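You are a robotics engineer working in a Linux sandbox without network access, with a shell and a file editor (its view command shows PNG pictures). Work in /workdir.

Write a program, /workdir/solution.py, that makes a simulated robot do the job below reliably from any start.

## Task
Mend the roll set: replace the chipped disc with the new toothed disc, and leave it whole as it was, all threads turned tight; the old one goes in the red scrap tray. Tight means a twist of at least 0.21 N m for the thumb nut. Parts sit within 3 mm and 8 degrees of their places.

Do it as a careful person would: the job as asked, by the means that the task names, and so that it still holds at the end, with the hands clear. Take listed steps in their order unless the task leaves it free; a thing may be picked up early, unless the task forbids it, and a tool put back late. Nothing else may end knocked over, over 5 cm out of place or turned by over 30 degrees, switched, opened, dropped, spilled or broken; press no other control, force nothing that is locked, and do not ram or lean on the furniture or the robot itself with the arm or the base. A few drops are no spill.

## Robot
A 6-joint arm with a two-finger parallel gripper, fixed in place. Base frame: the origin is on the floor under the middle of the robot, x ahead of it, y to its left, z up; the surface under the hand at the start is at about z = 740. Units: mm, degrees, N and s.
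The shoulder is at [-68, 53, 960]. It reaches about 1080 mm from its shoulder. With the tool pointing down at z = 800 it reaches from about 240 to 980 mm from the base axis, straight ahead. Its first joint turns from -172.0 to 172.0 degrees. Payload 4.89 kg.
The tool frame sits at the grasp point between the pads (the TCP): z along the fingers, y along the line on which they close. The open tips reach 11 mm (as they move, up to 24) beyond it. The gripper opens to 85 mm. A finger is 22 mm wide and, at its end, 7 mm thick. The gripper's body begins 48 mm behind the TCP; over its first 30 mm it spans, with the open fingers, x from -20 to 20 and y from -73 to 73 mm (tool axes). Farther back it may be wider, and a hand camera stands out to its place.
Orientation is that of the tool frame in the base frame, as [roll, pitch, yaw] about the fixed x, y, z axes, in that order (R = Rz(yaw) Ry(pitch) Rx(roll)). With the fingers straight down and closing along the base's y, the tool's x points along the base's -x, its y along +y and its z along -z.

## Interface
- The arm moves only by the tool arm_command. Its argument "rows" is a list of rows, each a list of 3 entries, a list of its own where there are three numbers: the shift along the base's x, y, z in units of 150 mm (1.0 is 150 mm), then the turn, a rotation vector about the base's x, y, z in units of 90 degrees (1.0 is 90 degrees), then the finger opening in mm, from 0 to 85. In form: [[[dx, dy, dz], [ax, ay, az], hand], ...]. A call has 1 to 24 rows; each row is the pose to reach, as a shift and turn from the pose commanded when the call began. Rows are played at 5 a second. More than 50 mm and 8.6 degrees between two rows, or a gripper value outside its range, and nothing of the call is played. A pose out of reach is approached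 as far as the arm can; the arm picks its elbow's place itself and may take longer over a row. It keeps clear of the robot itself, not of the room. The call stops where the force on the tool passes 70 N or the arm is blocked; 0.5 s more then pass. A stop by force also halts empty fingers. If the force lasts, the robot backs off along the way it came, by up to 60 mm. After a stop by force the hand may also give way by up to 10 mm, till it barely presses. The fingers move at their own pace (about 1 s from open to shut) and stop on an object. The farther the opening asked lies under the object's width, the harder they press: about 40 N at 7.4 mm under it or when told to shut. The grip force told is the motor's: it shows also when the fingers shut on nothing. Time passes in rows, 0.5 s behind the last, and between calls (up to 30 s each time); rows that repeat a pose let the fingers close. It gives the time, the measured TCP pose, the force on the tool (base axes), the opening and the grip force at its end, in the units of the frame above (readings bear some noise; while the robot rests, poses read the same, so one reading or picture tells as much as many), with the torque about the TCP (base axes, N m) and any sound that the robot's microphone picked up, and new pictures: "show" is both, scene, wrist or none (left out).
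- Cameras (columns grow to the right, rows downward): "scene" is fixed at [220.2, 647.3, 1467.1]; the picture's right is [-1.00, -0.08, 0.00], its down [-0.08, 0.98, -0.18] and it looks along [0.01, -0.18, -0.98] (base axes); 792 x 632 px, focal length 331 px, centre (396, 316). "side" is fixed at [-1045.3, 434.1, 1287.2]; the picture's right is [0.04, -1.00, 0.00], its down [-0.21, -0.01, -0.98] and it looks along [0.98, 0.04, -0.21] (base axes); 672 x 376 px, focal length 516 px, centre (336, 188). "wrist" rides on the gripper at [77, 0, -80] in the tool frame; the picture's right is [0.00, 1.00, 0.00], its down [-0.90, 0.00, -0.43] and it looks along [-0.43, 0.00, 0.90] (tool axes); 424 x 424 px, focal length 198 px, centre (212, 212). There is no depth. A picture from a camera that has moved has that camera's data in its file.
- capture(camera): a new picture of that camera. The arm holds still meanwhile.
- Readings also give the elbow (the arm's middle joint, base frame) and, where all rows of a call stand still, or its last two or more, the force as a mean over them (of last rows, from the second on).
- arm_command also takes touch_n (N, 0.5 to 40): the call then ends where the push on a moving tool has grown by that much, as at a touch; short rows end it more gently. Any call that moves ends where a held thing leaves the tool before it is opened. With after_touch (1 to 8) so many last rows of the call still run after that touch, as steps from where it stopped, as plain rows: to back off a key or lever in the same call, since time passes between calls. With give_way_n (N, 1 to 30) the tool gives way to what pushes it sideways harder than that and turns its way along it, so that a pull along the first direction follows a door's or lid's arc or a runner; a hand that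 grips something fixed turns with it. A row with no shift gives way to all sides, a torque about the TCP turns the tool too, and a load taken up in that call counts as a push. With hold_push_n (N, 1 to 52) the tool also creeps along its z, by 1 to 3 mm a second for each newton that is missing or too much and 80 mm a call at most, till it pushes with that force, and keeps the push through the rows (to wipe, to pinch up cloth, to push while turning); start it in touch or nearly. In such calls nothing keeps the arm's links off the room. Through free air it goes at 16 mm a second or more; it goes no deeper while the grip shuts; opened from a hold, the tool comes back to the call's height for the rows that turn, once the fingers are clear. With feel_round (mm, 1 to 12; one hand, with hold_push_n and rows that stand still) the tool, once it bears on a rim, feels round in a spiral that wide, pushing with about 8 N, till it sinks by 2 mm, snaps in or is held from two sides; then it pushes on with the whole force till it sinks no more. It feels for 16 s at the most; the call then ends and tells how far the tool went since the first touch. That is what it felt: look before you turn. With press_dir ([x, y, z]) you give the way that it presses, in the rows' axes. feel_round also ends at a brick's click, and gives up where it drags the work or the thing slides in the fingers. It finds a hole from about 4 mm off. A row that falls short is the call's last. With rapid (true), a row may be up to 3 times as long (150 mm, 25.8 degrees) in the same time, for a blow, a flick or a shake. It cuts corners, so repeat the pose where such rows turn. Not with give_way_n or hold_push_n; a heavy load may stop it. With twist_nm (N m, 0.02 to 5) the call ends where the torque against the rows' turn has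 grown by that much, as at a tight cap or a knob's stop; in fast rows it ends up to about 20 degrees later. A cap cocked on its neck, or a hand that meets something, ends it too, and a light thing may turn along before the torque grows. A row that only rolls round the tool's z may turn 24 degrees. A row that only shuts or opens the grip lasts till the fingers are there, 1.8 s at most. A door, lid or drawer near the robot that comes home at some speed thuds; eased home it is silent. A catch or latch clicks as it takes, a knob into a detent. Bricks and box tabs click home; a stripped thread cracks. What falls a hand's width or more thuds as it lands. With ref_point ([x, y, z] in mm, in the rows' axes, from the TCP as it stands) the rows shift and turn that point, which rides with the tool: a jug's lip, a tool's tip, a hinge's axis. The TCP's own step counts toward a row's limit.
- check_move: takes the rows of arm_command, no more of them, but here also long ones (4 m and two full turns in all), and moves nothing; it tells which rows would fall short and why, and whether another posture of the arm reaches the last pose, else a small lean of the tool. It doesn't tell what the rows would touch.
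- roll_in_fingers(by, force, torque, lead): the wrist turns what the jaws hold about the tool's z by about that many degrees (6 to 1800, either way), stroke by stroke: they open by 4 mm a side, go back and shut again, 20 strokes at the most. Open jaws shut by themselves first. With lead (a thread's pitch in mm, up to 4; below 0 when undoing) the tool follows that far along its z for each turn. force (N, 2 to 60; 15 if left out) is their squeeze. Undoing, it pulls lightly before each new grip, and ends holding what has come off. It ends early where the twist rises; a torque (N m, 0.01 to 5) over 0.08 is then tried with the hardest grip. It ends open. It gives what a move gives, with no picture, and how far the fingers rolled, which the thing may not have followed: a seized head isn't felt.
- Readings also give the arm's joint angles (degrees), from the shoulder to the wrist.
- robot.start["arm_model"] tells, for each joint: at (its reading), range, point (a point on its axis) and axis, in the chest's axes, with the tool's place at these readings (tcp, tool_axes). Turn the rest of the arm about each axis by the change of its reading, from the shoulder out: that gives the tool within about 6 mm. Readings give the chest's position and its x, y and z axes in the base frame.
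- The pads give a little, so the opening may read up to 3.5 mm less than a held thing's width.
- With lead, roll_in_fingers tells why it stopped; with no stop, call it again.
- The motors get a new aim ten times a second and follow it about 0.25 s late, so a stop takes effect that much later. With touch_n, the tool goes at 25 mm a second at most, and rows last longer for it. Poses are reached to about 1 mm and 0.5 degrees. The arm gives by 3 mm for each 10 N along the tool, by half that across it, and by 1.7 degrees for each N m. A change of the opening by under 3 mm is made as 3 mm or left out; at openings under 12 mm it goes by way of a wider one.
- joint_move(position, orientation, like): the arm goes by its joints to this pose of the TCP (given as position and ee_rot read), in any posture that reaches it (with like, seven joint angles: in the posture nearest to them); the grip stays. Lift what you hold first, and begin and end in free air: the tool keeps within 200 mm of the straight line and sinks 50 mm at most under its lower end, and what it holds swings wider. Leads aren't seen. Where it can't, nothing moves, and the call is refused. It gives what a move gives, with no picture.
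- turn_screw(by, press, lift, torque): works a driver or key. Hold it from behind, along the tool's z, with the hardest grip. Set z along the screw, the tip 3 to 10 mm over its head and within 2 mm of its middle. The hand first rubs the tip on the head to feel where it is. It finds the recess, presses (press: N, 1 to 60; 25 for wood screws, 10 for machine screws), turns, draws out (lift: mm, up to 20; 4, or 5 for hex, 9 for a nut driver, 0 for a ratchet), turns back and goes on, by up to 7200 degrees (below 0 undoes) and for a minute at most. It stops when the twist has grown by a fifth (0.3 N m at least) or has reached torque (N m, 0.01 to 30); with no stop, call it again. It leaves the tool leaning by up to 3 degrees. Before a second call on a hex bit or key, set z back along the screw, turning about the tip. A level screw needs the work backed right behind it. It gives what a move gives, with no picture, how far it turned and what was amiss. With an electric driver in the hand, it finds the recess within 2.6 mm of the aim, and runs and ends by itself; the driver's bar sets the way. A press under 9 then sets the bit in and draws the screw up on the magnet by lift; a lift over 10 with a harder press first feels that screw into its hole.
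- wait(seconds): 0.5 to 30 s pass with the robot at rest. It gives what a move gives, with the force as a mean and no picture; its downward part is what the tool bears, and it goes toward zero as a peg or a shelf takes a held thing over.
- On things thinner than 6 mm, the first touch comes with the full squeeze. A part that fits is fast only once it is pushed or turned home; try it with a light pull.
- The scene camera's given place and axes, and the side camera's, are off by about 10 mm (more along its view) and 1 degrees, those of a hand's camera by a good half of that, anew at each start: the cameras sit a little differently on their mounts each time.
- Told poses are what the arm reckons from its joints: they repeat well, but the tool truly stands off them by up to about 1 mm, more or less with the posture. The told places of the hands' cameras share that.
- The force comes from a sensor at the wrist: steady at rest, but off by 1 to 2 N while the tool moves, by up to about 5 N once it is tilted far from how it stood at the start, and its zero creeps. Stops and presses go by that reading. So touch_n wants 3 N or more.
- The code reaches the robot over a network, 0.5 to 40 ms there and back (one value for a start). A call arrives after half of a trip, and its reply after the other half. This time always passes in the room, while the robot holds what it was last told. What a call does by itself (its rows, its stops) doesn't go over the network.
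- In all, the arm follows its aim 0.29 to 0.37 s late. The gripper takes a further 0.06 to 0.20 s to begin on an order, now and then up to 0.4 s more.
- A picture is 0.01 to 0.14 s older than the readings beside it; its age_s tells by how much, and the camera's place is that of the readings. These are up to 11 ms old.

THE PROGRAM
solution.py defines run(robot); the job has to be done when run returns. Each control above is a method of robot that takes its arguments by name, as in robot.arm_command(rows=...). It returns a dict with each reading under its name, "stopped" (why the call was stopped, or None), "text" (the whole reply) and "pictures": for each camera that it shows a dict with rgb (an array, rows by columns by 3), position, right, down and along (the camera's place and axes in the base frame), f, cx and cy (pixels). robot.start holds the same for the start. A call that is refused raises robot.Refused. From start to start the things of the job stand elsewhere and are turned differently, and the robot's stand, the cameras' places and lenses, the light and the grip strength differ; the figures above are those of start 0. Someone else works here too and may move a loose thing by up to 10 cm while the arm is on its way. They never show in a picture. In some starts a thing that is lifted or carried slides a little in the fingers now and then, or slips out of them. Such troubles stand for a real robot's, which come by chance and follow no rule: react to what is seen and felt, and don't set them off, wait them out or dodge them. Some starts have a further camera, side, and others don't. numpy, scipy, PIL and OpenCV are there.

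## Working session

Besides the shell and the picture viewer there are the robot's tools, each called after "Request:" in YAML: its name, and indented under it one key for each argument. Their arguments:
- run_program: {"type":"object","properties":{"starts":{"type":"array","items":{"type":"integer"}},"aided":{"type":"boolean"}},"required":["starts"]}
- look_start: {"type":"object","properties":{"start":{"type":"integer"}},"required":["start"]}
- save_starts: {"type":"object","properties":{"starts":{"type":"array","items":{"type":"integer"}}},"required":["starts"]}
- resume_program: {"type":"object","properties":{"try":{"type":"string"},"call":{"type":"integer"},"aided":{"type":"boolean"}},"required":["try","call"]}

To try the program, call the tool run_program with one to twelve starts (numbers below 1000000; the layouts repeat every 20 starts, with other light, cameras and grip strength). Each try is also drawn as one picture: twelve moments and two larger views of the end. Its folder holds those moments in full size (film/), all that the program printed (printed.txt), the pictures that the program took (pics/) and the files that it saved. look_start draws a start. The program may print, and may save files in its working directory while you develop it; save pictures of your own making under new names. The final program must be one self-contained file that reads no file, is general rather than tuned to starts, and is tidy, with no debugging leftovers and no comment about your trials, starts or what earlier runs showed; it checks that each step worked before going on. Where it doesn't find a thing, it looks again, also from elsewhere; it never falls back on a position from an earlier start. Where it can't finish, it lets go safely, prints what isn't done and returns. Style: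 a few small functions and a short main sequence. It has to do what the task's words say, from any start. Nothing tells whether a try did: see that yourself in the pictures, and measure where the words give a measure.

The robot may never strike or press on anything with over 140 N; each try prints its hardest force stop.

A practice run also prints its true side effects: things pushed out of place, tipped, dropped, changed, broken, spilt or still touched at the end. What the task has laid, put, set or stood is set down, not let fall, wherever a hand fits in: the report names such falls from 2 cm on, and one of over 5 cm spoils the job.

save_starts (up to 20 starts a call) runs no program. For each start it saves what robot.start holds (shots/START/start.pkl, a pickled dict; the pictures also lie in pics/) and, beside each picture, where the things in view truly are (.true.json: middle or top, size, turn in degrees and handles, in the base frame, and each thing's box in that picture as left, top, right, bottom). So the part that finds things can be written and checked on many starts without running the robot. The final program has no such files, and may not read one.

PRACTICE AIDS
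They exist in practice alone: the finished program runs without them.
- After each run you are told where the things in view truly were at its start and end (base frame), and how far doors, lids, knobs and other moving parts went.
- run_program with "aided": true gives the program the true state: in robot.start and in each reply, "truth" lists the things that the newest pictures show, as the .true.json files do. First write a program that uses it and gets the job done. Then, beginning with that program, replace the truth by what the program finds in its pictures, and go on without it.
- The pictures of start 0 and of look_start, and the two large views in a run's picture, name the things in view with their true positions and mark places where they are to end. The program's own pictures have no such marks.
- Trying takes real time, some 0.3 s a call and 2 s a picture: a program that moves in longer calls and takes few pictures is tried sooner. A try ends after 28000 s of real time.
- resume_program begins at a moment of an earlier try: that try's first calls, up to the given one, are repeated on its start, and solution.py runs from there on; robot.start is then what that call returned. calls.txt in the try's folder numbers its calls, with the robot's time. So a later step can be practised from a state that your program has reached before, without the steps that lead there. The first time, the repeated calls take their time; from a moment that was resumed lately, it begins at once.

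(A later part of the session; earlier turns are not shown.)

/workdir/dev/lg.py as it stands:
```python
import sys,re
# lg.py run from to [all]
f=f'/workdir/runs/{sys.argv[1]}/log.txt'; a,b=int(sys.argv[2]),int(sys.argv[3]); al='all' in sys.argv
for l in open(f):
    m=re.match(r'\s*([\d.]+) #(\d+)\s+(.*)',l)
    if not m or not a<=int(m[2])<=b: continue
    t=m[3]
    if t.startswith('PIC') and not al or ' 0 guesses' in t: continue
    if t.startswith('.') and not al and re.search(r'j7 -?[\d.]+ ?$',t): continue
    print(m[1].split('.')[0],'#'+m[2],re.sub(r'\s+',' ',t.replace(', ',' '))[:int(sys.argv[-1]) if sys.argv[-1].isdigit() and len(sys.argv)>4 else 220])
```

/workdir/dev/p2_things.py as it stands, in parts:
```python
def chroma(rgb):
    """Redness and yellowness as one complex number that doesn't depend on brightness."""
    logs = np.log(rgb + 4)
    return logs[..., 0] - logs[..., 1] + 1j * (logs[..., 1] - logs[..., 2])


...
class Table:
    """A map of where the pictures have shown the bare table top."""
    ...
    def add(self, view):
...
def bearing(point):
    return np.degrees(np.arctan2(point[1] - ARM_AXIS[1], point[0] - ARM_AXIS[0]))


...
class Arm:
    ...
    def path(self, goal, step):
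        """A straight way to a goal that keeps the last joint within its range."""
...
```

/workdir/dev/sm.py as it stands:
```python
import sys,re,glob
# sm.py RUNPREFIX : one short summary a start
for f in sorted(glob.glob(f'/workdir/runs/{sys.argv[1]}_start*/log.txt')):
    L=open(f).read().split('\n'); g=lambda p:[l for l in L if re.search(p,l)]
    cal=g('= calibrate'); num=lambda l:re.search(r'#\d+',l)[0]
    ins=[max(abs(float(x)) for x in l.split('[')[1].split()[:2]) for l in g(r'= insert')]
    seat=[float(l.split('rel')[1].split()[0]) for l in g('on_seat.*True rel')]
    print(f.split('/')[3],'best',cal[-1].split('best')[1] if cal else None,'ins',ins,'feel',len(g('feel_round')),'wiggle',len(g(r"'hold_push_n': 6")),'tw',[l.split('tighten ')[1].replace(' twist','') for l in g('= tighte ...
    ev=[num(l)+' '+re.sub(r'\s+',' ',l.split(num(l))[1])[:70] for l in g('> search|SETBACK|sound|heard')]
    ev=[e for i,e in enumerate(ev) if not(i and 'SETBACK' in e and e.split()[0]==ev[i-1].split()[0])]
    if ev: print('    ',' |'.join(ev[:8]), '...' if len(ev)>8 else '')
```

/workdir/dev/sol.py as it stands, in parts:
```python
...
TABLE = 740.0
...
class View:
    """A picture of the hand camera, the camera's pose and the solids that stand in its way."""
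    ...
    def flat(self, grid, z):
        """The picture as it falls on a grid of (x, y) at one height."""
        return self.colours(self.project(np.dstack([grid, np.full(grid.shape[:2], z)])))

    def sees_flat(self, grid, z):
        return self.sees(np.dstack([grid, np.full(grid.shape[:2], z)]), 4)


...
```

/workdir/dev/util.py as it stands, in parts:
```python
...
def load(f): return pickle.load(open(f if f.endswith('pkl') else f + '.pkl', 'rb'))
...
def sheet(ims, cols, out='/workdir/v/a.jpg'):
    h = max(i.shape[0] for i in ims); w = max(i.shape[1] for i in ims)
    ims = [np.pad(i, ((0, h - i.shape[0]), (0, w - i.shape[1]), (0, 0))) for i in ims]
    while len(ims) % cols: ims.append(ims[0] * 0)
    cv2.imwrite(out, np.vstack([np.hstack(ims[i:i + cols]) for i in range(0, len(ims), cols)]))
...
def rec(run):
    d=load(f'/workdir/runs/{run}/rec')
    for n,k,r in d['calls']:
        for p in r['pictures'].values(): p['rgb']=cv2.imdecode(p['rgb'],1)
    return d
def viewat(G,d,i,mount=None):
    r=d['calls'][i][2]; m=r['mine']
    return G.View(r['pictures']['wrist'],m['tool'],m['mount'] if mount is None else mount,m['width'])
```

Request:
run_program:
  starts: [26,1,3,5,7,8,12,14]
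  aided: true

```text
start 26: the program ran to its end; ended at 926 s after 508 calls; force stops 0; side effects: none; picture: runs/014_start26/film.png
truly, at the start (base frame, mm): roll frame middle [384.0, 387.0, 792.0], turned -25.0 degrees; drive gear middle [366.0, 395.0, 761.0], turned -25.0 degrees; drive gear middle [402.0, 378.0, 761.0], turned -15.0 degrees; toothed disc middle [366.0, 395.0, 771.0], turned -25.0 degrees; toothed disc middle [275.0, 656.0, 745.0], turned 87.0 degrees; toothed disc middle [366.0, 395.0, 791.0], turned -25.0 degrees; bearing plate middle [384.0, 387.0, 810.0], turned -25.0 degrees; hand crank middle [354.0, 370.0, 842.0], turned -25.0 degrees; thumb nut middle [315.0, 419.0, 814.0], turned -25.0 degrees; thumb nut middle [453.0, 355.0, 814.0], turned -25.0 degrees; chipped disc middle [402.0, 378.0, 781.0], turned -15.0 degrees; red scrap tray top [728.0, 518.0, 744.0], turned -48.0 degrees
truly, at the end (base frame, mm): roll frame middle [384.0, 386.0, 792.0], turned -25.0 degrees; drive gear middle [366.0, 395.0, 761.0], turned -25.0 degrees; drive gear middle [402.0, 378.0, 761.0], turned -15.0 degrees; toothed disc middle [366.0, 395.0, 771.0], turned -25.0 degrees; toothed disc middle [402.0, 378.0, 781.0], turned 46.0 degrees; toothed disc middle [366.0, 395.0, 791.0], turned -22.0 degrees; bearing plate middle [384.0, 386.0, 810.0], turned -25.0 degrees; hand crank middle [354.0, 370.0, 842.0], turned -25.0 degrees; thumb nut middle [315.0, 418.0, 814.0], turned 46.0 degrees; thumb nut middle [453.0, 354.0, 814.0], turned 64.0 degrees; chipped disc middle [729.0, 518.0, 749.0], turned -142.0 degrees; red scrap tray top [728.0, 518.0, 744.0], turned -48.0 degrees; leaflet middle [537.0, 769.0, 873.0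], turned -43.0 degrees; scrap tray middle [728.0, 518.0, 752.0], turned -48.0 degrees
new disc: it has slid in the fingers; trying again
new disc: it is no longer where it was; trying again
new disc: it has slid in the fingers; trying again
new disc: it does not go onto its seat; trying again
upper disc: it has slid in the fingers; trying again
end t 925.5 cpu 95

start 1: the program ran to its end; ended at 736 s after 397 calls; force stops 0; side effects: none; picture: runs/014_start1/film.png
truly, at the start (base frame, mm): roll frame middle [544.0, 613.0, 792.0], turned -34.0 degrees; drive gear middle [527.0, 624.0, 761.0], turned -34.0 degrees; drive gear middle [561.0, 602.0, 761.0], turned -24.0 degrees; toothed disc middle [527.0, 624.0, 771.0], turned -34.0 degrees; toothed disc middle [468.0, 799.0, 745.0], turned 121.0 degrees; toothed disc middle [527.0, 624.0, 791.0], turned -34.0 degrees; bearing plate middle [544.0, 613.0, 810.0], turned -34.0 degrees; hand crank middle [512.0, 601.0, 842.0], turned -34.0 degrees; thumb nut middle [481.0, 655.0, 814.0], turned -34.0 degrees; thumb nut middle [607.0, 571.0, 814.0], turned -34.0 degrees; chipped disc middle [561.0, 602.0, 781.0], turned -24.0 degrees; red scrap tray top [675.0, 429.0, 744.0], turned -27.0 degrees
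truly, at the end (base frame, mm): roll frame middle [544.0, 613.0, 792.0], turned -34.0 degrees; drive gear middle [527.0, 624.0, 761.0], turned -34.0 degrees; toothed disc middle [527.0, 624.0, 771.0], turned -34.0 degrees; toothed disc middle [561.0, 602.0, 781.0], turned -84.0 degrees; bearing plate middle [544.0, 613.0, 810.0], turned -34.0 degrees; hand crank middle [512.0, 601.0, 842.0], turned -34.0 degrees; thumb nut middle [481.0, 655.0, 814.0], turned -37.0 degrees; thumb nut middle [607.0, 571.0, 814.0], turned -17.0 degrees; chipped disc middle [677.0, 429.0, 749.0], turned -145.0 degrees; red scrap tray top [675.0, 429.0, 744.0], turned -27.0 degrees; scrap tray middle [675.0, 429.0, 752.0], turned -27.0 degrees; leaflet middle [611.0, 902.0, 873.0], turned -50.0 degrees
end t 735.8 cpu 80

start 3: the program ran to its end; ended at 792 s after 410 calls; force stops 0; side effects: none; picture: runs/014_start3/film.png
truly, at the start (base frame, mm): roll frame middle [527.0, 541.0, 792.0], turned -9.0 degrees; drive gear middle [507.0, 544.0, 761.0], turned -9.0 degrees; drive gear middle [547.0, 539.0, 761.0], turned 1.0 degrees; toothed disc middle [507.0, 544.0, 771.0], turned -9.0 degrees; toothed disc middle [345.0, 514.0, 745.0], turned 152.0 degrees; bearing plate middle [527.0, 541.0, 810.0], turned -9.0 degrees; hand crank middle [503.0, 517.0, 842.0], turned -8.0 degrees; thumb nut middle [452.0, 553.0, 814.0], turned -9.0 degrees; thumb nut middle [602.0, 530.0, 814.0], turned -9.0 degrees; chipped disc middle [547.0, 539.0, 781.0], turned 1.0 degrees; red scrap tray top [666.0, 373.0, 744.0], turned -12.0 degrees; scrap tray middle [666.0, 373.0, 752.0], turned -12.0 degrees
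truly, at the end (base frame, mm): roll frame middle [527.0, 541.0, 792.0], turned -9.0 degrees; drive gear middle [507.0, 544.0, 761.0], turned -9.0 degrees; toothed disc middle [507.0, 544.0, 771.0], turned -9.0 degrees; toothed disc middle [547.0, 538.0, 781.0], turned 1.0 degrees; bearing plate middle [527.0, 541.0, 810.0], turned -8.0 degrees; hand crank middle [503.0, 517.0, 842.0], turned -9.0 degrees; thumb nut middle [452.0, 553.0, 814.0], turned -14.0 degrees; thumb nut middle [602.0, 530.0, 814.0], turned 71.0 degrees; chipped disc middle [667.0, 374.0, 749.0], turned -149.0 degrees; red scrap tray top [666.0, 373.0, 744.0], turned -12.0 degrees; leaflet middle [610.0, 796.0, 873.0], turned -41.0 degrees; scrap tray middle [666.0, 373.0, 752.0], turned -12.0 degrees
end t 791.7 cpu 84

start 5: the program ran to its end; ended at 755 s after 439 calls; force stops 0; side effects: none; picture: runs/014_start5/film.png
truly, at the start (base frame, mm): roll frame middle [427.0, 606.0, 792.0], turned -77.0 degrees; drive gear middle [423.0, 626.0, 761.0], turned -77.0 degrees; drive gear middle [432.0, 587.0, 761.0], turned -67.0 degrees; toothed disc middle [423.0, 626.0, 771.0], turned -77.0 degrees; spacing collar middle [423.0, 626.0, 781.0], turned -77.0 degrees; toothed disc middle [239.0, 585.0, 745.0], turned 96.0 degrees; toothed disc middle [423.0, 626.0, 791.0], turned -77.0 degrees; spacing collar middle [432.0, 587.0, 791.0], turned -67.0 degrees; bearing plate middle [427.0, 606.0, 810.0], turned -77.0 degrees; hand crank middle [396.0, 619.0, 842.0], turned -77.0 degrees; thumb nut middle [410.0, 680.0, 814.0], turned -77.0 degrees; thumb nut middle [445.0, 532.0, 814.0], turned -77.0 degrees; chipped disc middle [432.0, 587.0, 781.0], turned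 -67.0 degrees; red scrap tray top [605.0, 473.0, 744.0], turned -36.0 degrees
truly, at the end (base frame, mm): roll frame middle [427.0, 606.0, 792.0], turned -77.0 degrees; drive gear middle [423.0, 626.0, 761.0], turned -77.0 degrees; drive gear middle [432.0, 587.0, 761.0], turned -67.0 degrees; toothed disc middle [423.0, 626.0, 771.0], turned -77.0 degrees; spacing collar middle [423.0, 626.0, 781.0], turned -77.0 degrees; toothed disc middle [432.0, 587.0, 781.0], turned 173.0 degrees; toothed disc middle [423.0, 625.0, 791.0], turned -77.0 degrees; spacing collar middle [432.0, 586.0, 791.0], turned -6.0 degrees; bearing plate middle [428.0, 606.0, 810.0], turned -77.0 degrees; hand crank middle [396.0, 619.0, 842.0], turned -77.0 degrees; thumb nut middle [410.0, 680.0, 814.0], turned -125.0 degrees; thumb nut middle [445.0, 532.0, 814.0], turned -45.0 degrees; chipped disc middle [606.0, 470.0, 749.0], turned -139.0 degrees; red scrap tray top [606.0, 473.0, 744.0], turned -36.0 degrees; leaflet middle [593.0, 761.0, 873.0], turned -47.0 degrees; scrap tray middle [606.0, 473.0, 752.0], turned -36.0 degrees
bearing plate: it slipped from the fingers; trying again
hand crank: it slipped from the fingers; trying again
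end t 755.1 cpu 77

start 7: the program ran to its end; ended at 46 s after 28 calls; force stops 0; side effects: none; picture: runs/014_start7/film.png
truly, at the start (base frame, mm): roll frame middle [509.0, 599.0, 792.0], turned -85.0 degrees; drive gear middle [507.0, 619.0, 761.0], turned -85.0 degrees; drive gear middle [510.0, 580.0, 761.0], turned -75.0 degrees; toothed disc middle [507.0, 619.0, 771.0], turned -85.0 degrees; spacing collar middle [510.0, 580.0, 771.0], turned -75.0 degrees; spacing collar middle [507.0, 619.0, 781.0], turned -85.0 degrees; toothed disc middle [351.0, 457.0, 745.0], turned -60.0 degrees; toothed disc middle [507.0, 619.0, 791.0], turned -85.0 degrees; spacing collar middle [510.0, 579.0, 791.0], turned -75.0 degrees; bearing plate middle [509.0, 599.0, 810.0], turned -85.0 degrees; hand crank middle [480.0, 617.0, 842.0], turned -85.0 degrees; thumb nut middle [503.0, 675.0, 814.0], turned -85.0 degrees; thumb nut middle [515.0, 524.0, 814.0], turned -85.0 degrees; chipped disc middle [510.0, 579.0, 781.0], turned -75.0 degrees; red scrap tray top [629.0, 388.0, 744.0], turned -48.0 degrees
truly, at the end (base frame, mm): roll frame middle [509.0, 599.0, 792.0], turned -85.0 degrees; drive gear middle [507.0, 619.0, 761.0], turned -85.0 degrees; drive gear middle [510.0, 580.0, 761.0], turned -75.0 degrees; toothed disc middle [507.0, 619.0, 771.0], turned -85.0 degrees; spacing collar middle [510.0, 580.0, 771.0], turned -75.0 degrees; spacing collar middle [507.0, 619.0, 781.0], turned -85.0 degrees; toothed disc middle [351.0, 457.0, 745.0], turned -60.0 degrees; toothed disc middle [507.0, 619.0, 791.0], turned -85.0 degrees; spacing collar middle [510.0, 579.0, 791.0], turned -75.0 degrees; bearing plate middle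 [509.0, 599.0, 810.0], turned -85.0 degrees; hand crank middle [480.0, 617.0, 842.0], turned -85.0 degrees; thumb nut middle [503.0, 675.0, 814.0], turned -85.0 degrees; thumb nut middle [515.0, 524.0, 814.0], turned -85.0 degrees; chipped disc middle [510.0, 579.0, 781.0], turned -75.0 degrees; red scrap tray top [629.0, 388.0, 744.0], turned -48.0 degrees; scrap tray middle [629.0, 388.0, 752.0], turned -48.0 degrees
the arm stopped on its way (stopped in row 19: the arm was blocked (forearm on something outside); the commanded pose is now the measured one); looking again
the arm stopped on its way (stopped in row 15: the arm was blocked (forearm on something outside); the commanded pose is now the measured one); looking again
the arm stopped on its way (stopped in row 15: the arm was blocked (forearm on something outside); the commanded pose is now the measured one); looking again
Stopped: the things on the table could not be measured. Not done: park the hand crank, park the left thumb nut, park the right thumb nut, park the bearing plate, park the upper disc, park the spacing collar, scrap the chipped disc, install the new disc, install the spacing collar, install the upper disc, install the bearing plate, install the right thumb nut, install the left thumb nut, install the hand crank
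end t 45.6 cpu 2

start 8: the program ran to its end; ended at 722 s after 412 calls; force stops 0; side effects: none; picture: runs/014_start8/film.png
truly, at the start (base frame, mm): roll frame middle [560.0, 532.0, 792.0], turned -89.0 degrees; drive gear middle [560.0, 552.0, 761.0], turned -89.0 degrees; drive gear middle [561.0, 512.0, 761.0], turned -79.0 degrees; toothed disc middle [560.0, 552.0, 771.0], turned -89.0 degrees; spacing collar middle [561.0, 512.0, 771.0], turned -79.0 degrees; spacing collar middle [560.0, 552.0, 781.0], turned -89.0 degrees; toothed disc middle [377.0, 629.0, 745.0], turned -90.0 degrees; toothed disc middle [560.0, 552.0, 791.0], turned -89.0 degrees; spacing collar middle [561.0, 512.0, 791.0], turned -79.0 degrees; bearing plate middle [560.0, 532.0, 810.0], turned -89.0 degrees; hand crank middle [532.0, 551.0, 842.0], turned -89.0 degrees; thumb nut middle [558.0, 608.0, 814.0], turned -89.0 degrees; thumb nut middle [562.0, 456.0, 814.0], turned -89.0 degrees; chipped disc middle [561.0, 512.0, 781.0], turned -79.0 degrees; red scrap tray top [716.0, 390.0, 744.0], turned -25.0 degrees
truly, at the end (base frame, mm): roll frame middle [560.0, 532.0, 792.0], turned -89.0 degrees; drive gear middle [560.0, 552.0, 761.0], turned -89.0 degrees; drive gear middle [561.0, 512.0, 761.0], turned -79.0 degrees; toothed disc middle [560.0, 552.0, 771.0], turned -89.0 degrees; spacing collar middle [561.0, 512.0, 771.0], turned -79.0 degrees; spacing collar middle [560.0, 552.0, 781.0], turned -89.0 degrees; toothed disc middle [561.0, 512.0, 781.0], turned -79.0 degrees; toothed disc middle [560.0, 552.0, 791.0], turned -89.0 degrees; spacing collar middle [561.0, 512.0, 791.0], turned -140.0 degrees; bearing plate middle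 [560.0, 532.0, 810.0], turned -89.0 degrees; hand crank middle [532.0, 551.0, 842.0], turned -89.0 degrees; thumb nut middle [559.0, 608.0, 814.0], turned -129.0 degrees; thumb nut middle [562.0, 456.0, 814.0], turned -126.0 degrees; chipped disc middle [718.0, 389.0, 749.0], turned -149.0 degrees; red scrap tray top [716.0, 390.0, 744.0], turned -25.0 degrees; leaflet middle [619.0, 810.0, 873.0], turned -43.0 degrees
end t 722.3 cpu 64

start 12: the program ran to its end; ended at 713 s after 412 calls; force stops 0; side effects: none; picture: runs/014_start12/film.png
truly, at the start (base frame, mm): roll frame middle [425.0, 535.0, 792.0], turned -35.0 degrees; drive gear middle [409.0, 547.0, 761.0], turned -35.0 degrees; drive gear middle [442.0, 524.0, 761.0], turned -25.0 degrees; toothed disc middle [409.0, 547.0, 771.0], turned -35.0 degrees; spacing collar middle [409.0, 547.0, 781.0], turned -35.0 degrees; toothed disc middle [309.0, 727.0, 745.0], turned -69.0 degrees; toothed disc middle [409.0, 547.0, 791.0], turned -35.0 degrees; bearing plate middle [425.0, 535.0, 810.0], turned -35.0 degrees; hand crank middle [393.0, 524.0, 842.0], turned -35.0 degrees; thumb nut middle [363.0, 579.0, 814.0], turned -35.0 degrees; thumb nut middle [488.0, 492.0, 814.0], turned -35.0 degrees; chipped disc middle [442.0, 524.0, 781.0], turned -25.0 degrees; red scrap tray top [648.0, 396.0, 744.0], turned -57.0 degrees
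truly, at the end (base frame, mm): roll frame middle [425.0, 535.0, 792.0], turned -35.0 degrees; drive gear middle [409.0, 547.0, 761.0], turned -35.0 degrees; drive gear middle [442.0, 524.0, 761.0], turned -25.0 degrees; toothed disc middle [409.0, 547.0, 771.0], turned -35.0 degrees; spacing collar middle [409.0, 547.0, 781.0], turned -35.0 degrees; toothed disc middle [442.0, 524.0, 781.0], turned 35.0 degrees; toothed disc middle [409.0, 547.0, 791.0], turned -155.0 degrees; bearing plate middle [426.0, 535.0, 810.0], turned -35.0 degrees; hand crank middle [393.0, 524.0, 842.0], turned -35.0 degrees; thumb nut middle [363.0, 579.0, 814.0], turned -43.0 degrees; thumb nut middle [488.0, 492.0, 814.0], turned -109.0 degrees; chipped disc middle [648.0, 396.0, 749.0], turned -146.0 degrees; red scrap tray top [648.0, 396.0, 744.0], turned -57.0 degrees; leaflet middle [614.0, 776.0, 873.0], turned -32.0 degrees; scrap tray middle [648.0, 396.0, 752.0], turned -57.0 degrees
end t 713.5 cpu 72

start 14: the program ran to its end; ended at 771 s after 452 calls; force stops 0; side effects: none; picture: runs/014_start14/film.png
truly, at the start (base frame, mm): roll frame middle [361.0, 528.0, 792.0], turned -100.0 degrees; drive gear middle [365.0, 548.0, 761.0], turned -100.0 degrees; drive gear middle [358.0, 508.0, 761.0], turned -90.0 degrees; toothed disc middle [365.0, 548.0, 771.0], turned -100.0 degrees; spacing collar middle [358.0, 508.0, 771.0], turned -90.0 degrees; toothed disc middle [151.0, 780.0, 745.0], turned -30.0 degrees; toothed disc middle [365.0, 548.0, 791.0], turned -100.0 degrees; spacing collar middle [358.0, 508.0, 791.0], turned -90.0 degrees; bearing plate middle [361.0, 528.0, 810.0], turned -100.0 degrees; hand crank middle [338.0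, 552.0, 842.0], turned -100.0 degrees; thumb nut middle [374.0, 603.0, 814.0], turned -100.0 degrees; thumb nut middle [348.0, 453.0, 814.0], turned -100.0 degrees; chipped disc middle [358.0, 508.0, 781.0], turned -90.0 degrees; red scrap tray top [597.0, 407.0, 744.0], turned -41.0 degrees
truly, at the end (base frame, mm): roll frame middle [361.0, 528.0, 792.0], turned -100.0 degrees; drive gear middle [364.0, 548.0, 761.0], turned -100.0 degrees; drive gear middle [358.0, 508.0, 761.0], turned -90.0 degrees; toothed disc middle [364.0, 548.0, 771.0], turned -100.0 degrees; spacing collar middle [358.0, 508.0, 771.0], turned -90.0 degrees; toothed disc middle [357.0, 508.0, 781.0], turned -30.0 degrees; toothed disc middle [364.0, 547.0, 791.0], turned -100.0 degrees; spacing collar middle [358.0, 508.0, 791.0], turned -88.0 degrees; bearing plate middle [361.0, 527.0, 810.0], turned -100.0 degrees; hand crank middle [337.0, 552.0, 842.0], turned -100.0 degrees; thumb nut middle [374.0, 603.0, 814.0], turned 141.0 degrees; thumb nut middle [348.0, 453.0, 814.0], turned 166.0 degrees; chipped disc middle [598.0, 406.0, 749.0], turned -143.0 degrees; red scrap tray top [597.0, 407.0, 744.0], turned -41.0 degrees; leaflet middle [481.0, 773.0, 873.0], turned -53.0 degrees; scrap tray middle [597.0, 407.0, 752.0], turned -41.0 degrees
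bearing plate: it slipped from the fingers; trying again
spacing collar: it slipped from the fingers; trying again
upper disc: it has slid in the fingers; trying again
end t 771.0 cpu 73
```

```bash
cd /workdir/dev; python3 sm.py 014; python3 lg.py 014_start7 0 14 all 210
```

```text
014_start1 best  0.76 ins [0.61, 0.49, 0.15, 0.44, 0.31, 0.23, 0.27] feel 0 wiggle 0 tw ['True 0.40', 'True 0.39'] seat 0.71 end 735.8
014_start12 best  0.77 ins [0.45, 0.07, 0.65, 0.51, 0.07, 0.14, 0.06] feel 0 wiggle 0 tw ['True 0.39', 'True 0.36'] seat 0.68 end 713.5
014_start14 best  0.69 ins [0.41, 0.48, 0.3, 0.22, 0.42, 0.44, 0.38] feel 0 wiggle 0 tw ['True 0.40', 'True 0.42'] seat 0.7 end 771.0
     #133  . 8 [469.8, 189.7, 899.9] [179.7, 0.4, -155.1] F [-0.6, 0.1, -0.2] T  |#179  !! SETBACK park it slipped from the fingers |#263  !! SETBACK install it has slid in the fingers 
014_start26 best  0.56 ins [0.34, 0.47, 0.65, 0.19, 0.22, 0.37, 0.12] feel 2 wiggle 2 tw ['True 0.39', 'False 0.05', 'True 0.36'] seat 0.76 end 925.5
     #198  !! SETBACK install it has slid in the fingers |#210  !! SETBACK pick_loose it is no longer where it was |#226  !! SETBACK install it has slid in the fingers |#255  !! SETBACK insert it does not go onto its seat |#313  !! SETBACK install it has slid in the fingers 
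014_start3 best  0.72 ins [0.23, 0.41, 0.1, 0.23, 0.15, 0.52, 0.33] feel 0 wiggle 0 tw ['True 0.38', 'True 0.42'] seat 0.72 end 791.7
014_start5 best  0.78 ins [0.19, 0.38, 0.2, 0.63, 0.38, 0.33, 0.58] feel 0 wiggle 0 tw ['True 0.37', 'True 0.37'] seat 0.71 end 755.1
     #132  !! SETBACK park it slipped from the fingers |#407  !! SETBACK install it slipped from the fingers 
014_start7 best None ins [] feel 0 wiggle 0 tw [] seat 0 end 45.6
     #10  !! SETBACK survey the arm stopped on its way (stopped in row 19: the  |#18  !! SETBACK survey the arm stopped on its way (stopped in row 15: the  |#26  !! SETBACK survey the arm stopped on its way (stopped in row 15: the  
014_start8 best  0.75 ins [0.17, 0.19, 0.43, 0.47, 0.42, 0.49, 0.03] feel 0 wiggle 0 tw ['True 0.41', 'True 0.42'] seat 0.76 end 722.3
0 #0 > survey
0 #1 PIC 0
2 #2 . 9 [339.9 575.4 1130.6] [-179.8 0.0 -115.8] F [0.1 0.2 -0.4] T -0.03 w 85.0 0.1 j7 -12.1 
2 #3 PIC 2
5 #4 . 5 [520.0 444.8 1130.6] [179.9 0.0 -136.2] F [-0.1 0.5 -0.3] T 0.0 w 85.0 0.0 j7 -11.9 
5 #5 PIC 4
7 #6 . 5 [644.6 259.7 1129.9] [179.6 0.1 -156.2] F [-0.1 0.1 -0.1] T 0.0 w 85.0 0.1 j7 -12.1 
7 #7 PIC 6
11 #8 . 15 [128.2 636.5 1129.9] [-179.9 0.2 -96.2] F [-0.6 0.0 -0.1] T 0.01 w 85.0 0.1 j7 -12.0 
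11 #9 PIC 8
17 #10 . 19 [636.3 109.6 1130.2] [180.0 -0.2 -168.2] F [-0.3 0.1 -0.4] T 0.0 w 85.0 0.1 j7 -14.2 stopped in row 19: the arm was blocked (forearm on something outside); the commanded pose 
17 #10 !! SETBACK survey the arm stopped on its way (stopped in row 19: the arm was blocked (forearm on something outside); the commanded pose is now the measured one)
17 #10 > survey
17 #11 PIC 10
19 #12 . 9 [487.2 476.4 1130.2] [180.0 -0.2 -132.0] F [-0.5 0.0 -0.4] T -0.01 w 85.0 0.1 j7 -12.0 
19 #13 PIC 12
22 #14 . 5 [624.9 300.9 1130.0] [180.0 0.0 -151.9] F [0.0 0.1 0.0] T 0.01 w 85.0 0.1 j7 -12.1 
```

View /workdir/runs/014_start7/film.png

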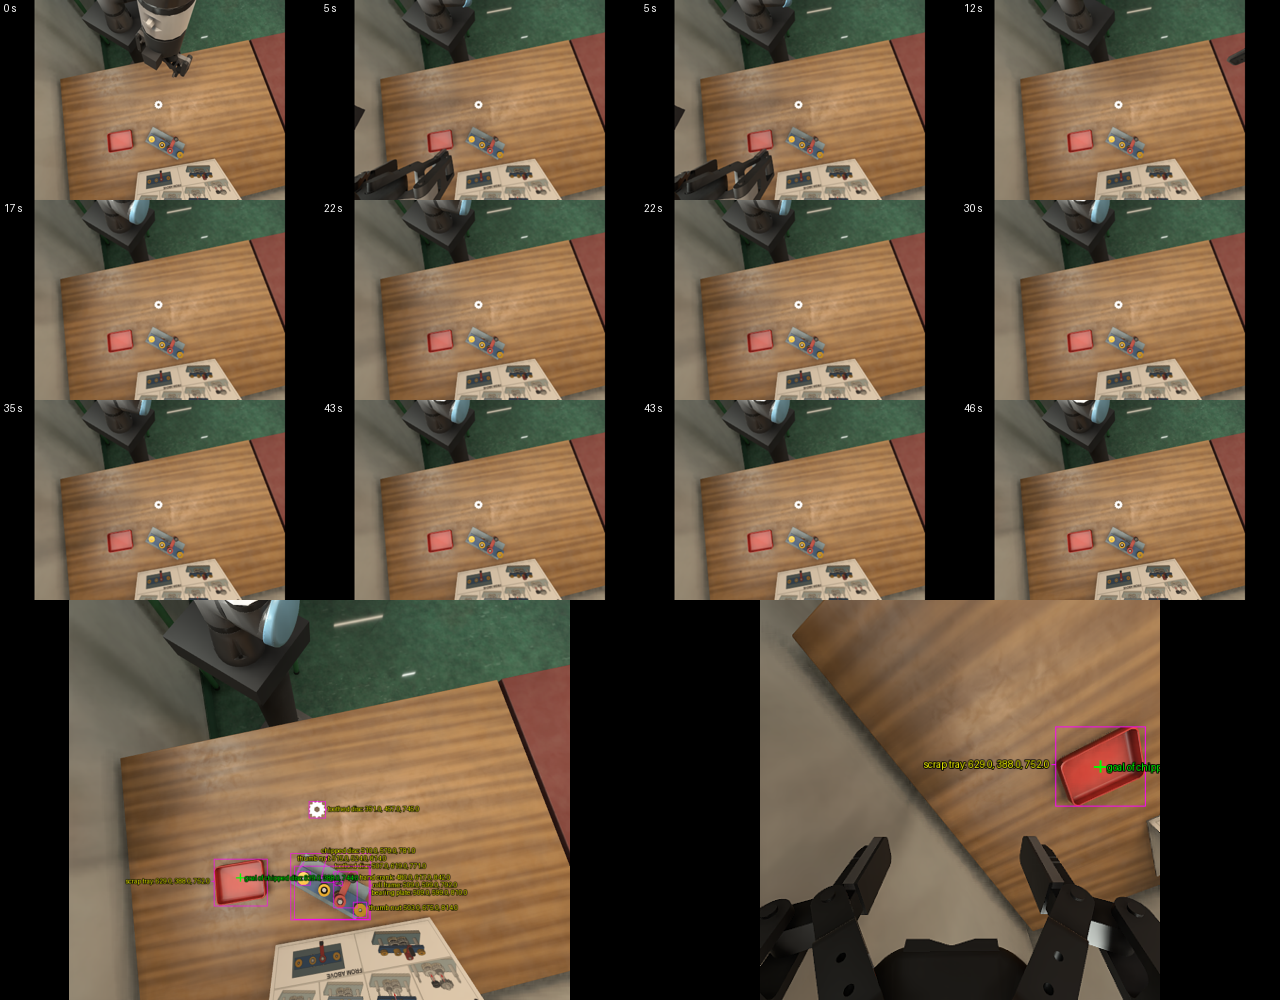

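```bash
cd /workdir/dev; cat > t17.py <<'E'
from util import *; import sol as G; from sol import *
d=rec('014_start7'); T=Table(); ims=[]
for i in (0,2,4,6):
    v=viewat(G,d,i); T.add(v); f=v.flat(T.GRID,TABLE); t=chroma(cv2.blur(f,(2,2)))/T.tint
    seen=v.sees_flat(T.GRID,TABLE)
    im=(f[:,:,::-1]*seen[...,None]).astype('u1'); r=cv2.applyColorMap((t.real.clip(0,1.25)*200*seen).astype('u1'),cv2.COLORMAP_TURBO)
    b=np.dstack([T.bare*120+(T.depth>200)*100,T.bare*120+(T.depth>0)*60,T.bare*120]).astype('u1')
    ims+=[x[190:500,190:500][::-1] for x in (im,r,b)]
print(T.tint)
sheet([ims[i+3*j] for i in range(3) for j in range(4)],4)
E
python3 t17.py
```

```text
(0.315335750579834+0.35219526290893555j)
```

View /workdir/v/a.jpg

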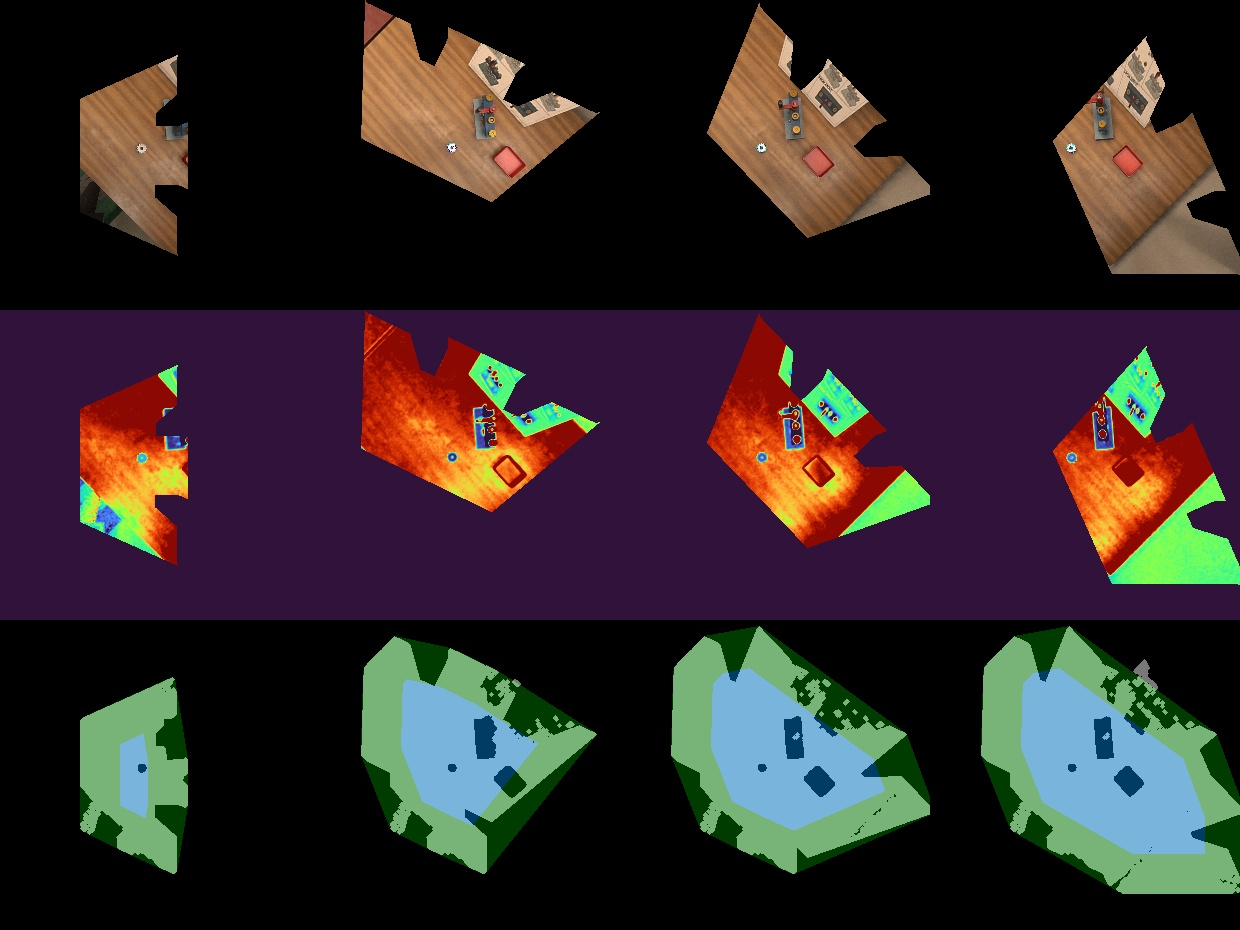

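```bash
cd /workdir/dev; cat > mkviews.py <<'E'
from util import *; import glob,os,sol as G
# keeps the survey views of all recordings in one small file
out=load('/workdir/dev/sv') if os.path.exists('/workdir/dev/sv.pkl') else {}
for f in sorted(glob.glob('/workdir/runs/*/rec.pkl')):
    run=f.split('/')[3]; s=run.split('start')[1]
    if s in out or run<'012': continue
    d=rec(run); vs=[]
    for n,k,r in d['calls'][:14]:
        if n=='capture' and (not vs or r['mine']['tool'][2,3]>1100): vs.append((r['pictures']['wrist'],r['mine']))
    out[s]=vs
pickle.dump(out,open('/workdir/dev/sv.pkl','wb')); print({k:len(v) for k,v in out.items()})
E
python3 mkviews.py; cat > t18.py <<'E'
from util import *; import sol as G; from sol import *
np.set_printoptions(precision=2)
S=load('sv'); ims=[]
for s,vs in S.items():
    T=Table(); views=[View(p,m['tool'],m['mount'],m['width']) for p,m in vs]; T.add(views[0])
    body=np.array([[20,y,-52] for y in range(-20,21,4)],float)
    g=[np.median(v.rgb[390:420,170:250].reshape(-1,3),0) for v in views]
    n=chroma(g[0]); 
    v=min(views[1:],key=lambda v:bearing(v.tool[:2,3])); f=v.flat(T.GRID,TABLE); t=(chroma(cv2.blur(f,(2,2)))-n)/(T.tint-n); seen=v.sees_flat(T.GRID,TABLE)
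    print(s,g[0],np.round([chroma(x) for x in g],2)[:3],np.round(T.tint,2))
    r=cv2.applyColorMap((t.real.clip(0,1.25)*200*seen).astype('u1'),cv2.COLORMAP_TURBO)
    ims.append(np.vstack([x[220:440,280:500][::-1] for x in ((f[:,:,::-1]*seen[...,None]).astype('u1'),r)]))
sheet(ims,7)
E
python3 t18.py
```

```text
{'2': 4, '26': 4, '33': 4, '10': 5, '11': 5, '4': 4, '1': 3, '12': 5, '14': 5, '3': 4, '5': 4, '7': 7, '8': 5}
2 [27. 25. 24.] [ 0.07+0.04j -0.03-0.07j -0.04-0.04j] (0.17+0.21j)
26 [36. 36. 33.] [0.+0.08j 0.+0.04j 0.+0.01j] (0.16+0.2j)
33 [40. 39. 40.] [0.02-0.02j 0.02-0.04j 0.02-0.04j] (0.11+0.19j)
10 [31. 26. 22.] [0.15+0.14j 0.1 +0.08j 0.11+0.09j] (0.28+0.28j)
11 [44. 41. 37.] [0.06+0.09j 0.06+0.06j 0.05+0.06j] (0.22+0.26j)
4 [33. 32. 32.] [0.03+0.j   0.02-0.04j 0.02-0.04j] (0.19+0.18j)
1 [33. 32. 30.] [ 0.03+0.06j -0.02+0.j   -0.02-0.01j] (0.16+0.22j)
12 [64.  62.5 56. ] [ 0.02+0.1j  -0.03-0.03j -0.05-0.02j] (0.14+0.18j)
14 [40. 38. 39.] [0.05-0.02j 0.04-0.04j 0.02-0.03j] (0.19+0.19j)
3 [125. 119. 105.] [0.05+0.12j 0.02+0.07j 0.01+0.06j] (0.18+0.23j)
5 [26. 26. 25.] [ 0.  +0.03j -0.04-0.07j -0.04-0.05j] (0.18+0.19j)
7 [22. 17. 13.] [0.21+0.21j 0.07+0.08j 0.09+0.09j] (0.32+0.35j)
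8 [131. 123. 108.] [0.06+0.13j 0.05+0.1j  0.03+0.08j] (0.2+0.25j)
```

View /workdir/v/a.jpg

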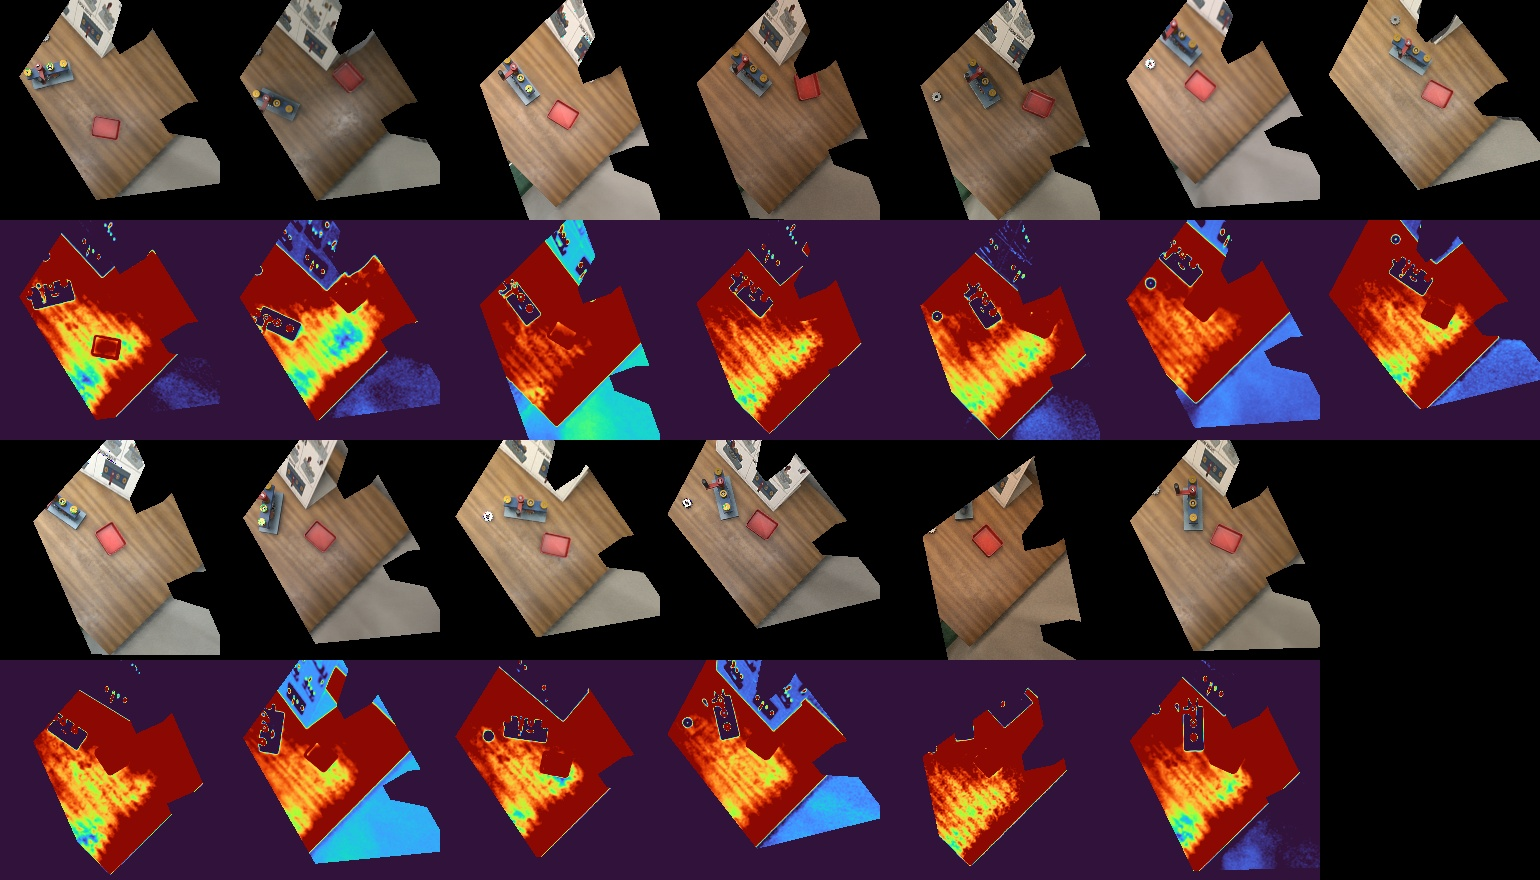

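```bash
cd /workdir/dev; cat > tr.py <<'E'
from util import *
# tr.py RUN name call call ... : true state of a thing after these calls
d=load(f'/workdir/runs/{sys.argv[1]}/rec')
for i in map(int,sys.argv[3:]):
    r=d['calls'][i-1][2]; print(i,r.get('position'),[(t['centre'],t['yaw'],t['tilt']) for t in r.get('truth',[]) if sys.argv[2] in t['name'] and 'centre' in t])
E
python3 lg.py 014_start5 128 140 all 250 | grep -v PIC | head -12; python3 tr.py 014_start5 plate 130 132 137 139;python3 lg.py 014_start5 403 416 all 200 | grep -v PIC | head -14; python3 tr.py 014_start5 crank 406 407 412 414;  python3 lg.py 014_start14 130 138 all 300 | grep -v PIC; python3 lg.py 014_start14 176 186 all 200 | grep -v PIC| head -8; python3 tr.py 014_start14 collar 184 186
```

```text
296 #128 . 1 [427.2 605.9 821.2] [-179.8 0.0 -76.8] F [0.5 0.8 0.8] T -0.02 w 40.0 37.4 j7 -55.3 
299 #129 . 14 {'touch_n': 25} [427.8 606.0 872.7] [-179.9 -0.1 -76.8] F [0.0 0.6 -2.3] T -0.03 w 40.0 37.6 j7 -55.3 
299 #129 > park bearing plate
300 #130 . 2 [427.3 605.9 899.8] [-179.9 -0.1 -76.8] F [0.7 0.2 -2.3] T 0.01 w 40.0 37.2 j7 -55.3 
302 #131 . 8 [99.5 459.8 900.0] [-179.8 0.3 -94.8] F [0.4 0.9 -1.3] T -0.01 w 40.0 37.7 j7 -16.9 
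304 #132 . 3 [100.1 459.8 783.7] [-179.9 0.2 -94.8] F [-0.5 0.2 0.8] T 0.02 w 29.9 0.0 j7 -17.0 stopped in row 3: the held thing left the tool; the commanded pose is now the measured one
304 #132 !! SETBACK park it slipped from the fingers
304 #132 > recover bearing plate
305 #133 . 1 [100.0 459.7 783.6] [-179.9 0.2 -94.8] F [-0.1 0.6 0.7] T 0.01 w 51.3 0.0 j7 -17.0 
307 #134 . 6 [99.8 459.3 900.1] [-179.9 0.2 -94.8] F [-0.1 0.9 0.5] T -0.02 w 51.3 0.0 j7 -17.0 
309 #135 . 8 [427.4 606.0 899.5] [179.9 -0.1 -76.8] F [0.1 0.5 0.6] T -0.01 w 51.3 0.1 j7 -55.3 
309 #136 = sightings roll frame 1 guesses 0.76 [427.32 606.37 740. -76.73]
130 [427.3, 605.9, 899.8] [([427.0, 606.0, 889.0], -77.0, 0)]
132 [100.1, 459.8, 783.7] [([98.0, 460.0, 753.0], -94.0, 0)]
137 [99.8, 459.9, 900.3] [([98.0, 460.0, 753.0], -94.0, 0)]
139 [97.2, 460.6, 900.0] [([98.0, 460.0, 753.0], -94.0, 0)]
710 #403 . 1 [290.7 430.3 799.1] [179.7 -0.2 -118.8] F [-0.1 0.3 0.8] T 0.0 w 40.5 0.0 j7 -15.4 
712 #404 . 8 {'touch_n': 5} [290.8 430.5 769.0] [180.0 0.2 -118.8] F [-0.3 0.1 0.4] T -0.03 w 40.5 0.1 j7 -15.4 
713 #405 . 1 [290.8 430.5 769.0] [-179.6 -0.1 -118.8] F [-0.1 0.2 0.6] T -0.03 w 26.4 33.2 j7 -15.1 
713 #406 = pick_loose hand crank hold [ 0.02 -0.19 -28.95 -0.34 0.15 -0.27] moved [ 0.24 0.3 0. 0. 0. -0.26] q 0.74
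713 #406 > install hand crank
715 #407 . 7 [290.7 430.5 869.7] [-179.6 0.0 -118.8] F [0.3 0.4 0.3] T -0.04 w 17.2 0.1 j7 -15.1 stopped in row 6: the held thing left the tool; the commanded pose is now the measured one
715 #407 !! SETBACK install it slipped from the fingers
715 #407 > recover hand crank
716 #408 . 1 [290.7 430.4 869.7] [-179.6 0.0 -118.8] F [0.0 0.0 1.3] T -0.04 w 38.5 0.1 j7 -15.1 
717 #409 . 2 [290.6 430.2 899.5] [-179.6 0.0 -118.8] F [0.3 0.3 0.3] T -0.04 w 38.5 0.0 j7 -15.1 
719 #410 . 7 [422.9 625.6 900.2] [-179.8 0.1 -166.9] F [0.1 0.7 0.3] T -0.02 w 38.5 0.1 j7 36.2 
719 #411 = sightings roll frame 1 guesses 0.79 [427.17 606.29 740. -76.72]
719 #411 colour refused (0.7+0.05j) [ 422.55 625.63 821.48 -167.35] [111. 86. 68.] (0.25+0.22j)
719 #411 colour refused (0.7+0.05j) [ 422.55 625.63 821.48 -167.35] [111. 86. 68.] (0.25+0.22j)
406 None [([278.0, 407.0, 760.0], -29.0, 0)]
407 [290.7, 430.5, 869.7] [([281.0, 411.0, 760.0], -29.0, 0)]
412 [290.5, 430.5, 900.2] [([281.0, 411.0, 760.0], -29.0, 0)]
414 [293.3, 435.0, 900.1] [([281.0, 411.0, 760.0], -29.0, 0)]
292 #130 . 1 [360.6 528.4 821.4] [179.9 0.0 -99.6] F [-0.2 -0.7 0.3] T -0.03 w 40.0 40.5 j7 -32.7 
295 #131 . 14 {'touch_n': 25} [360.6 528.6 873.0] [179.9 0.0 -99.6] F [-0.8 0.3 -3.0] T -0.01 w 40.0 40.0 j7 -32.8 
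295 #131 > park bearing plate
297 #132 . 2 [360.5 528.2 900.3] [179.9 0.0 -99.6] F [-0.7 0.3 -2.9] T 0.01 w 40.0 39.7 j7 -32.8 
299 #133 . 8 [469.8 189.7 899.9] [179.7 0.4 -155.1] F [-0.6 0.1 -0.2] T -0.01 w 30.4 0.0 j7 -17.6 stopped in row 8: the held thing left the tool; the commanded pose is now the measured one heard: thud
299 #133 !! SETBACK park it slipped from the fingers
299 #133 > recover bearing plate
301 #134 . 1 [470.6 189.4 899.7] [179.8 0.3 -155.0] F [-0.7 0.6 -0.3] T 0.01 w 51.2 0.1 j7 -17.6 
303 #135 . 8 [360.9 528.0 899.7] [-180.0 0.0 -99.6] F [-1.0 -0.1 0.1] T 0.01 w 51.2 0.2 j7 -32.8 
303 #136 = sightings roll frame 1 guesses 0.69 [360.7 528.05 740. -99.43]
303 #136 = on_seat bearing plate False rel 0.27 dz 1.7 colour True
303 #136 > pick_loose bearing plate
306 #137 . 8 [470.1 189.0 900.2] [179.9 -0.1 -155.0] F [-0.6 0.3 -0.2] T -0.03 w 51.2 0.0 j7 -17.6 
306 #138 = sightings bearing plate 1 guesses last moved [-1.77 -5.96 0. 0. 0. 3.93] q 0.13
306 #138 = sightings bearing plate 1 guesses 0.82 [458.05 236.72 740. 29.69]
358 #176 . 1 [357.8 508.2 811.6] [179.8 0.2 -89.2] F [-0.7 0.2 0.2] T 0.0 w 28.3 39.2 j7 -44.4 
361 #177 . 11 {'touch_n': 25} [357.8 508.5 852.4] [179.8 0.2 -89.2] F [-0.7 0.4 -0.8] T -0.01 w 28.3 39.7 j7 -44.4 
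361 #177 > park spacing collar
363 #178 . 3 [357.6 508.3 900.8] [179.8 0.2 -89.2] F [-1.0 -0.2 -0.1] T -0.02 w 27.6 0.9 j7 -44.4 
363 #179 . 6 [363.4 507.8 900.8] [179.8 0.2 -91.2] F [-1.1 0.3 -0.1] T 0.01 w 17.9 0.0 j7 -42.9 stopped in row 1: the held thing left the tool; the commanded pose is now the measured one
363 #179 !! SETBACK park it slipped from the fingers
363 #179 > recover spacing collar
364 #180 . 1 [363.5 507.8 900.8] [179.8 0.2 -91.2] F [-0.6 0.3 -0.4] T 0.0 w 39.3 0.1 j7 -42.9 
184 None [([358.0, 508.0, 771.0], -90.0, 0), ([365.0, 548.0, 781.0], -100.0, 0), ([358.0, 508.0, 791.0], -92.0, 0)]
186 [357.7, 508.6, 834.1] [([358.0, 508.0, 771.0], -90.0, 0), ([365.0, 548.0, 781.0], -100.0, 0), ([358.0, 508.0, 791.0], -92.0, 0)]
```

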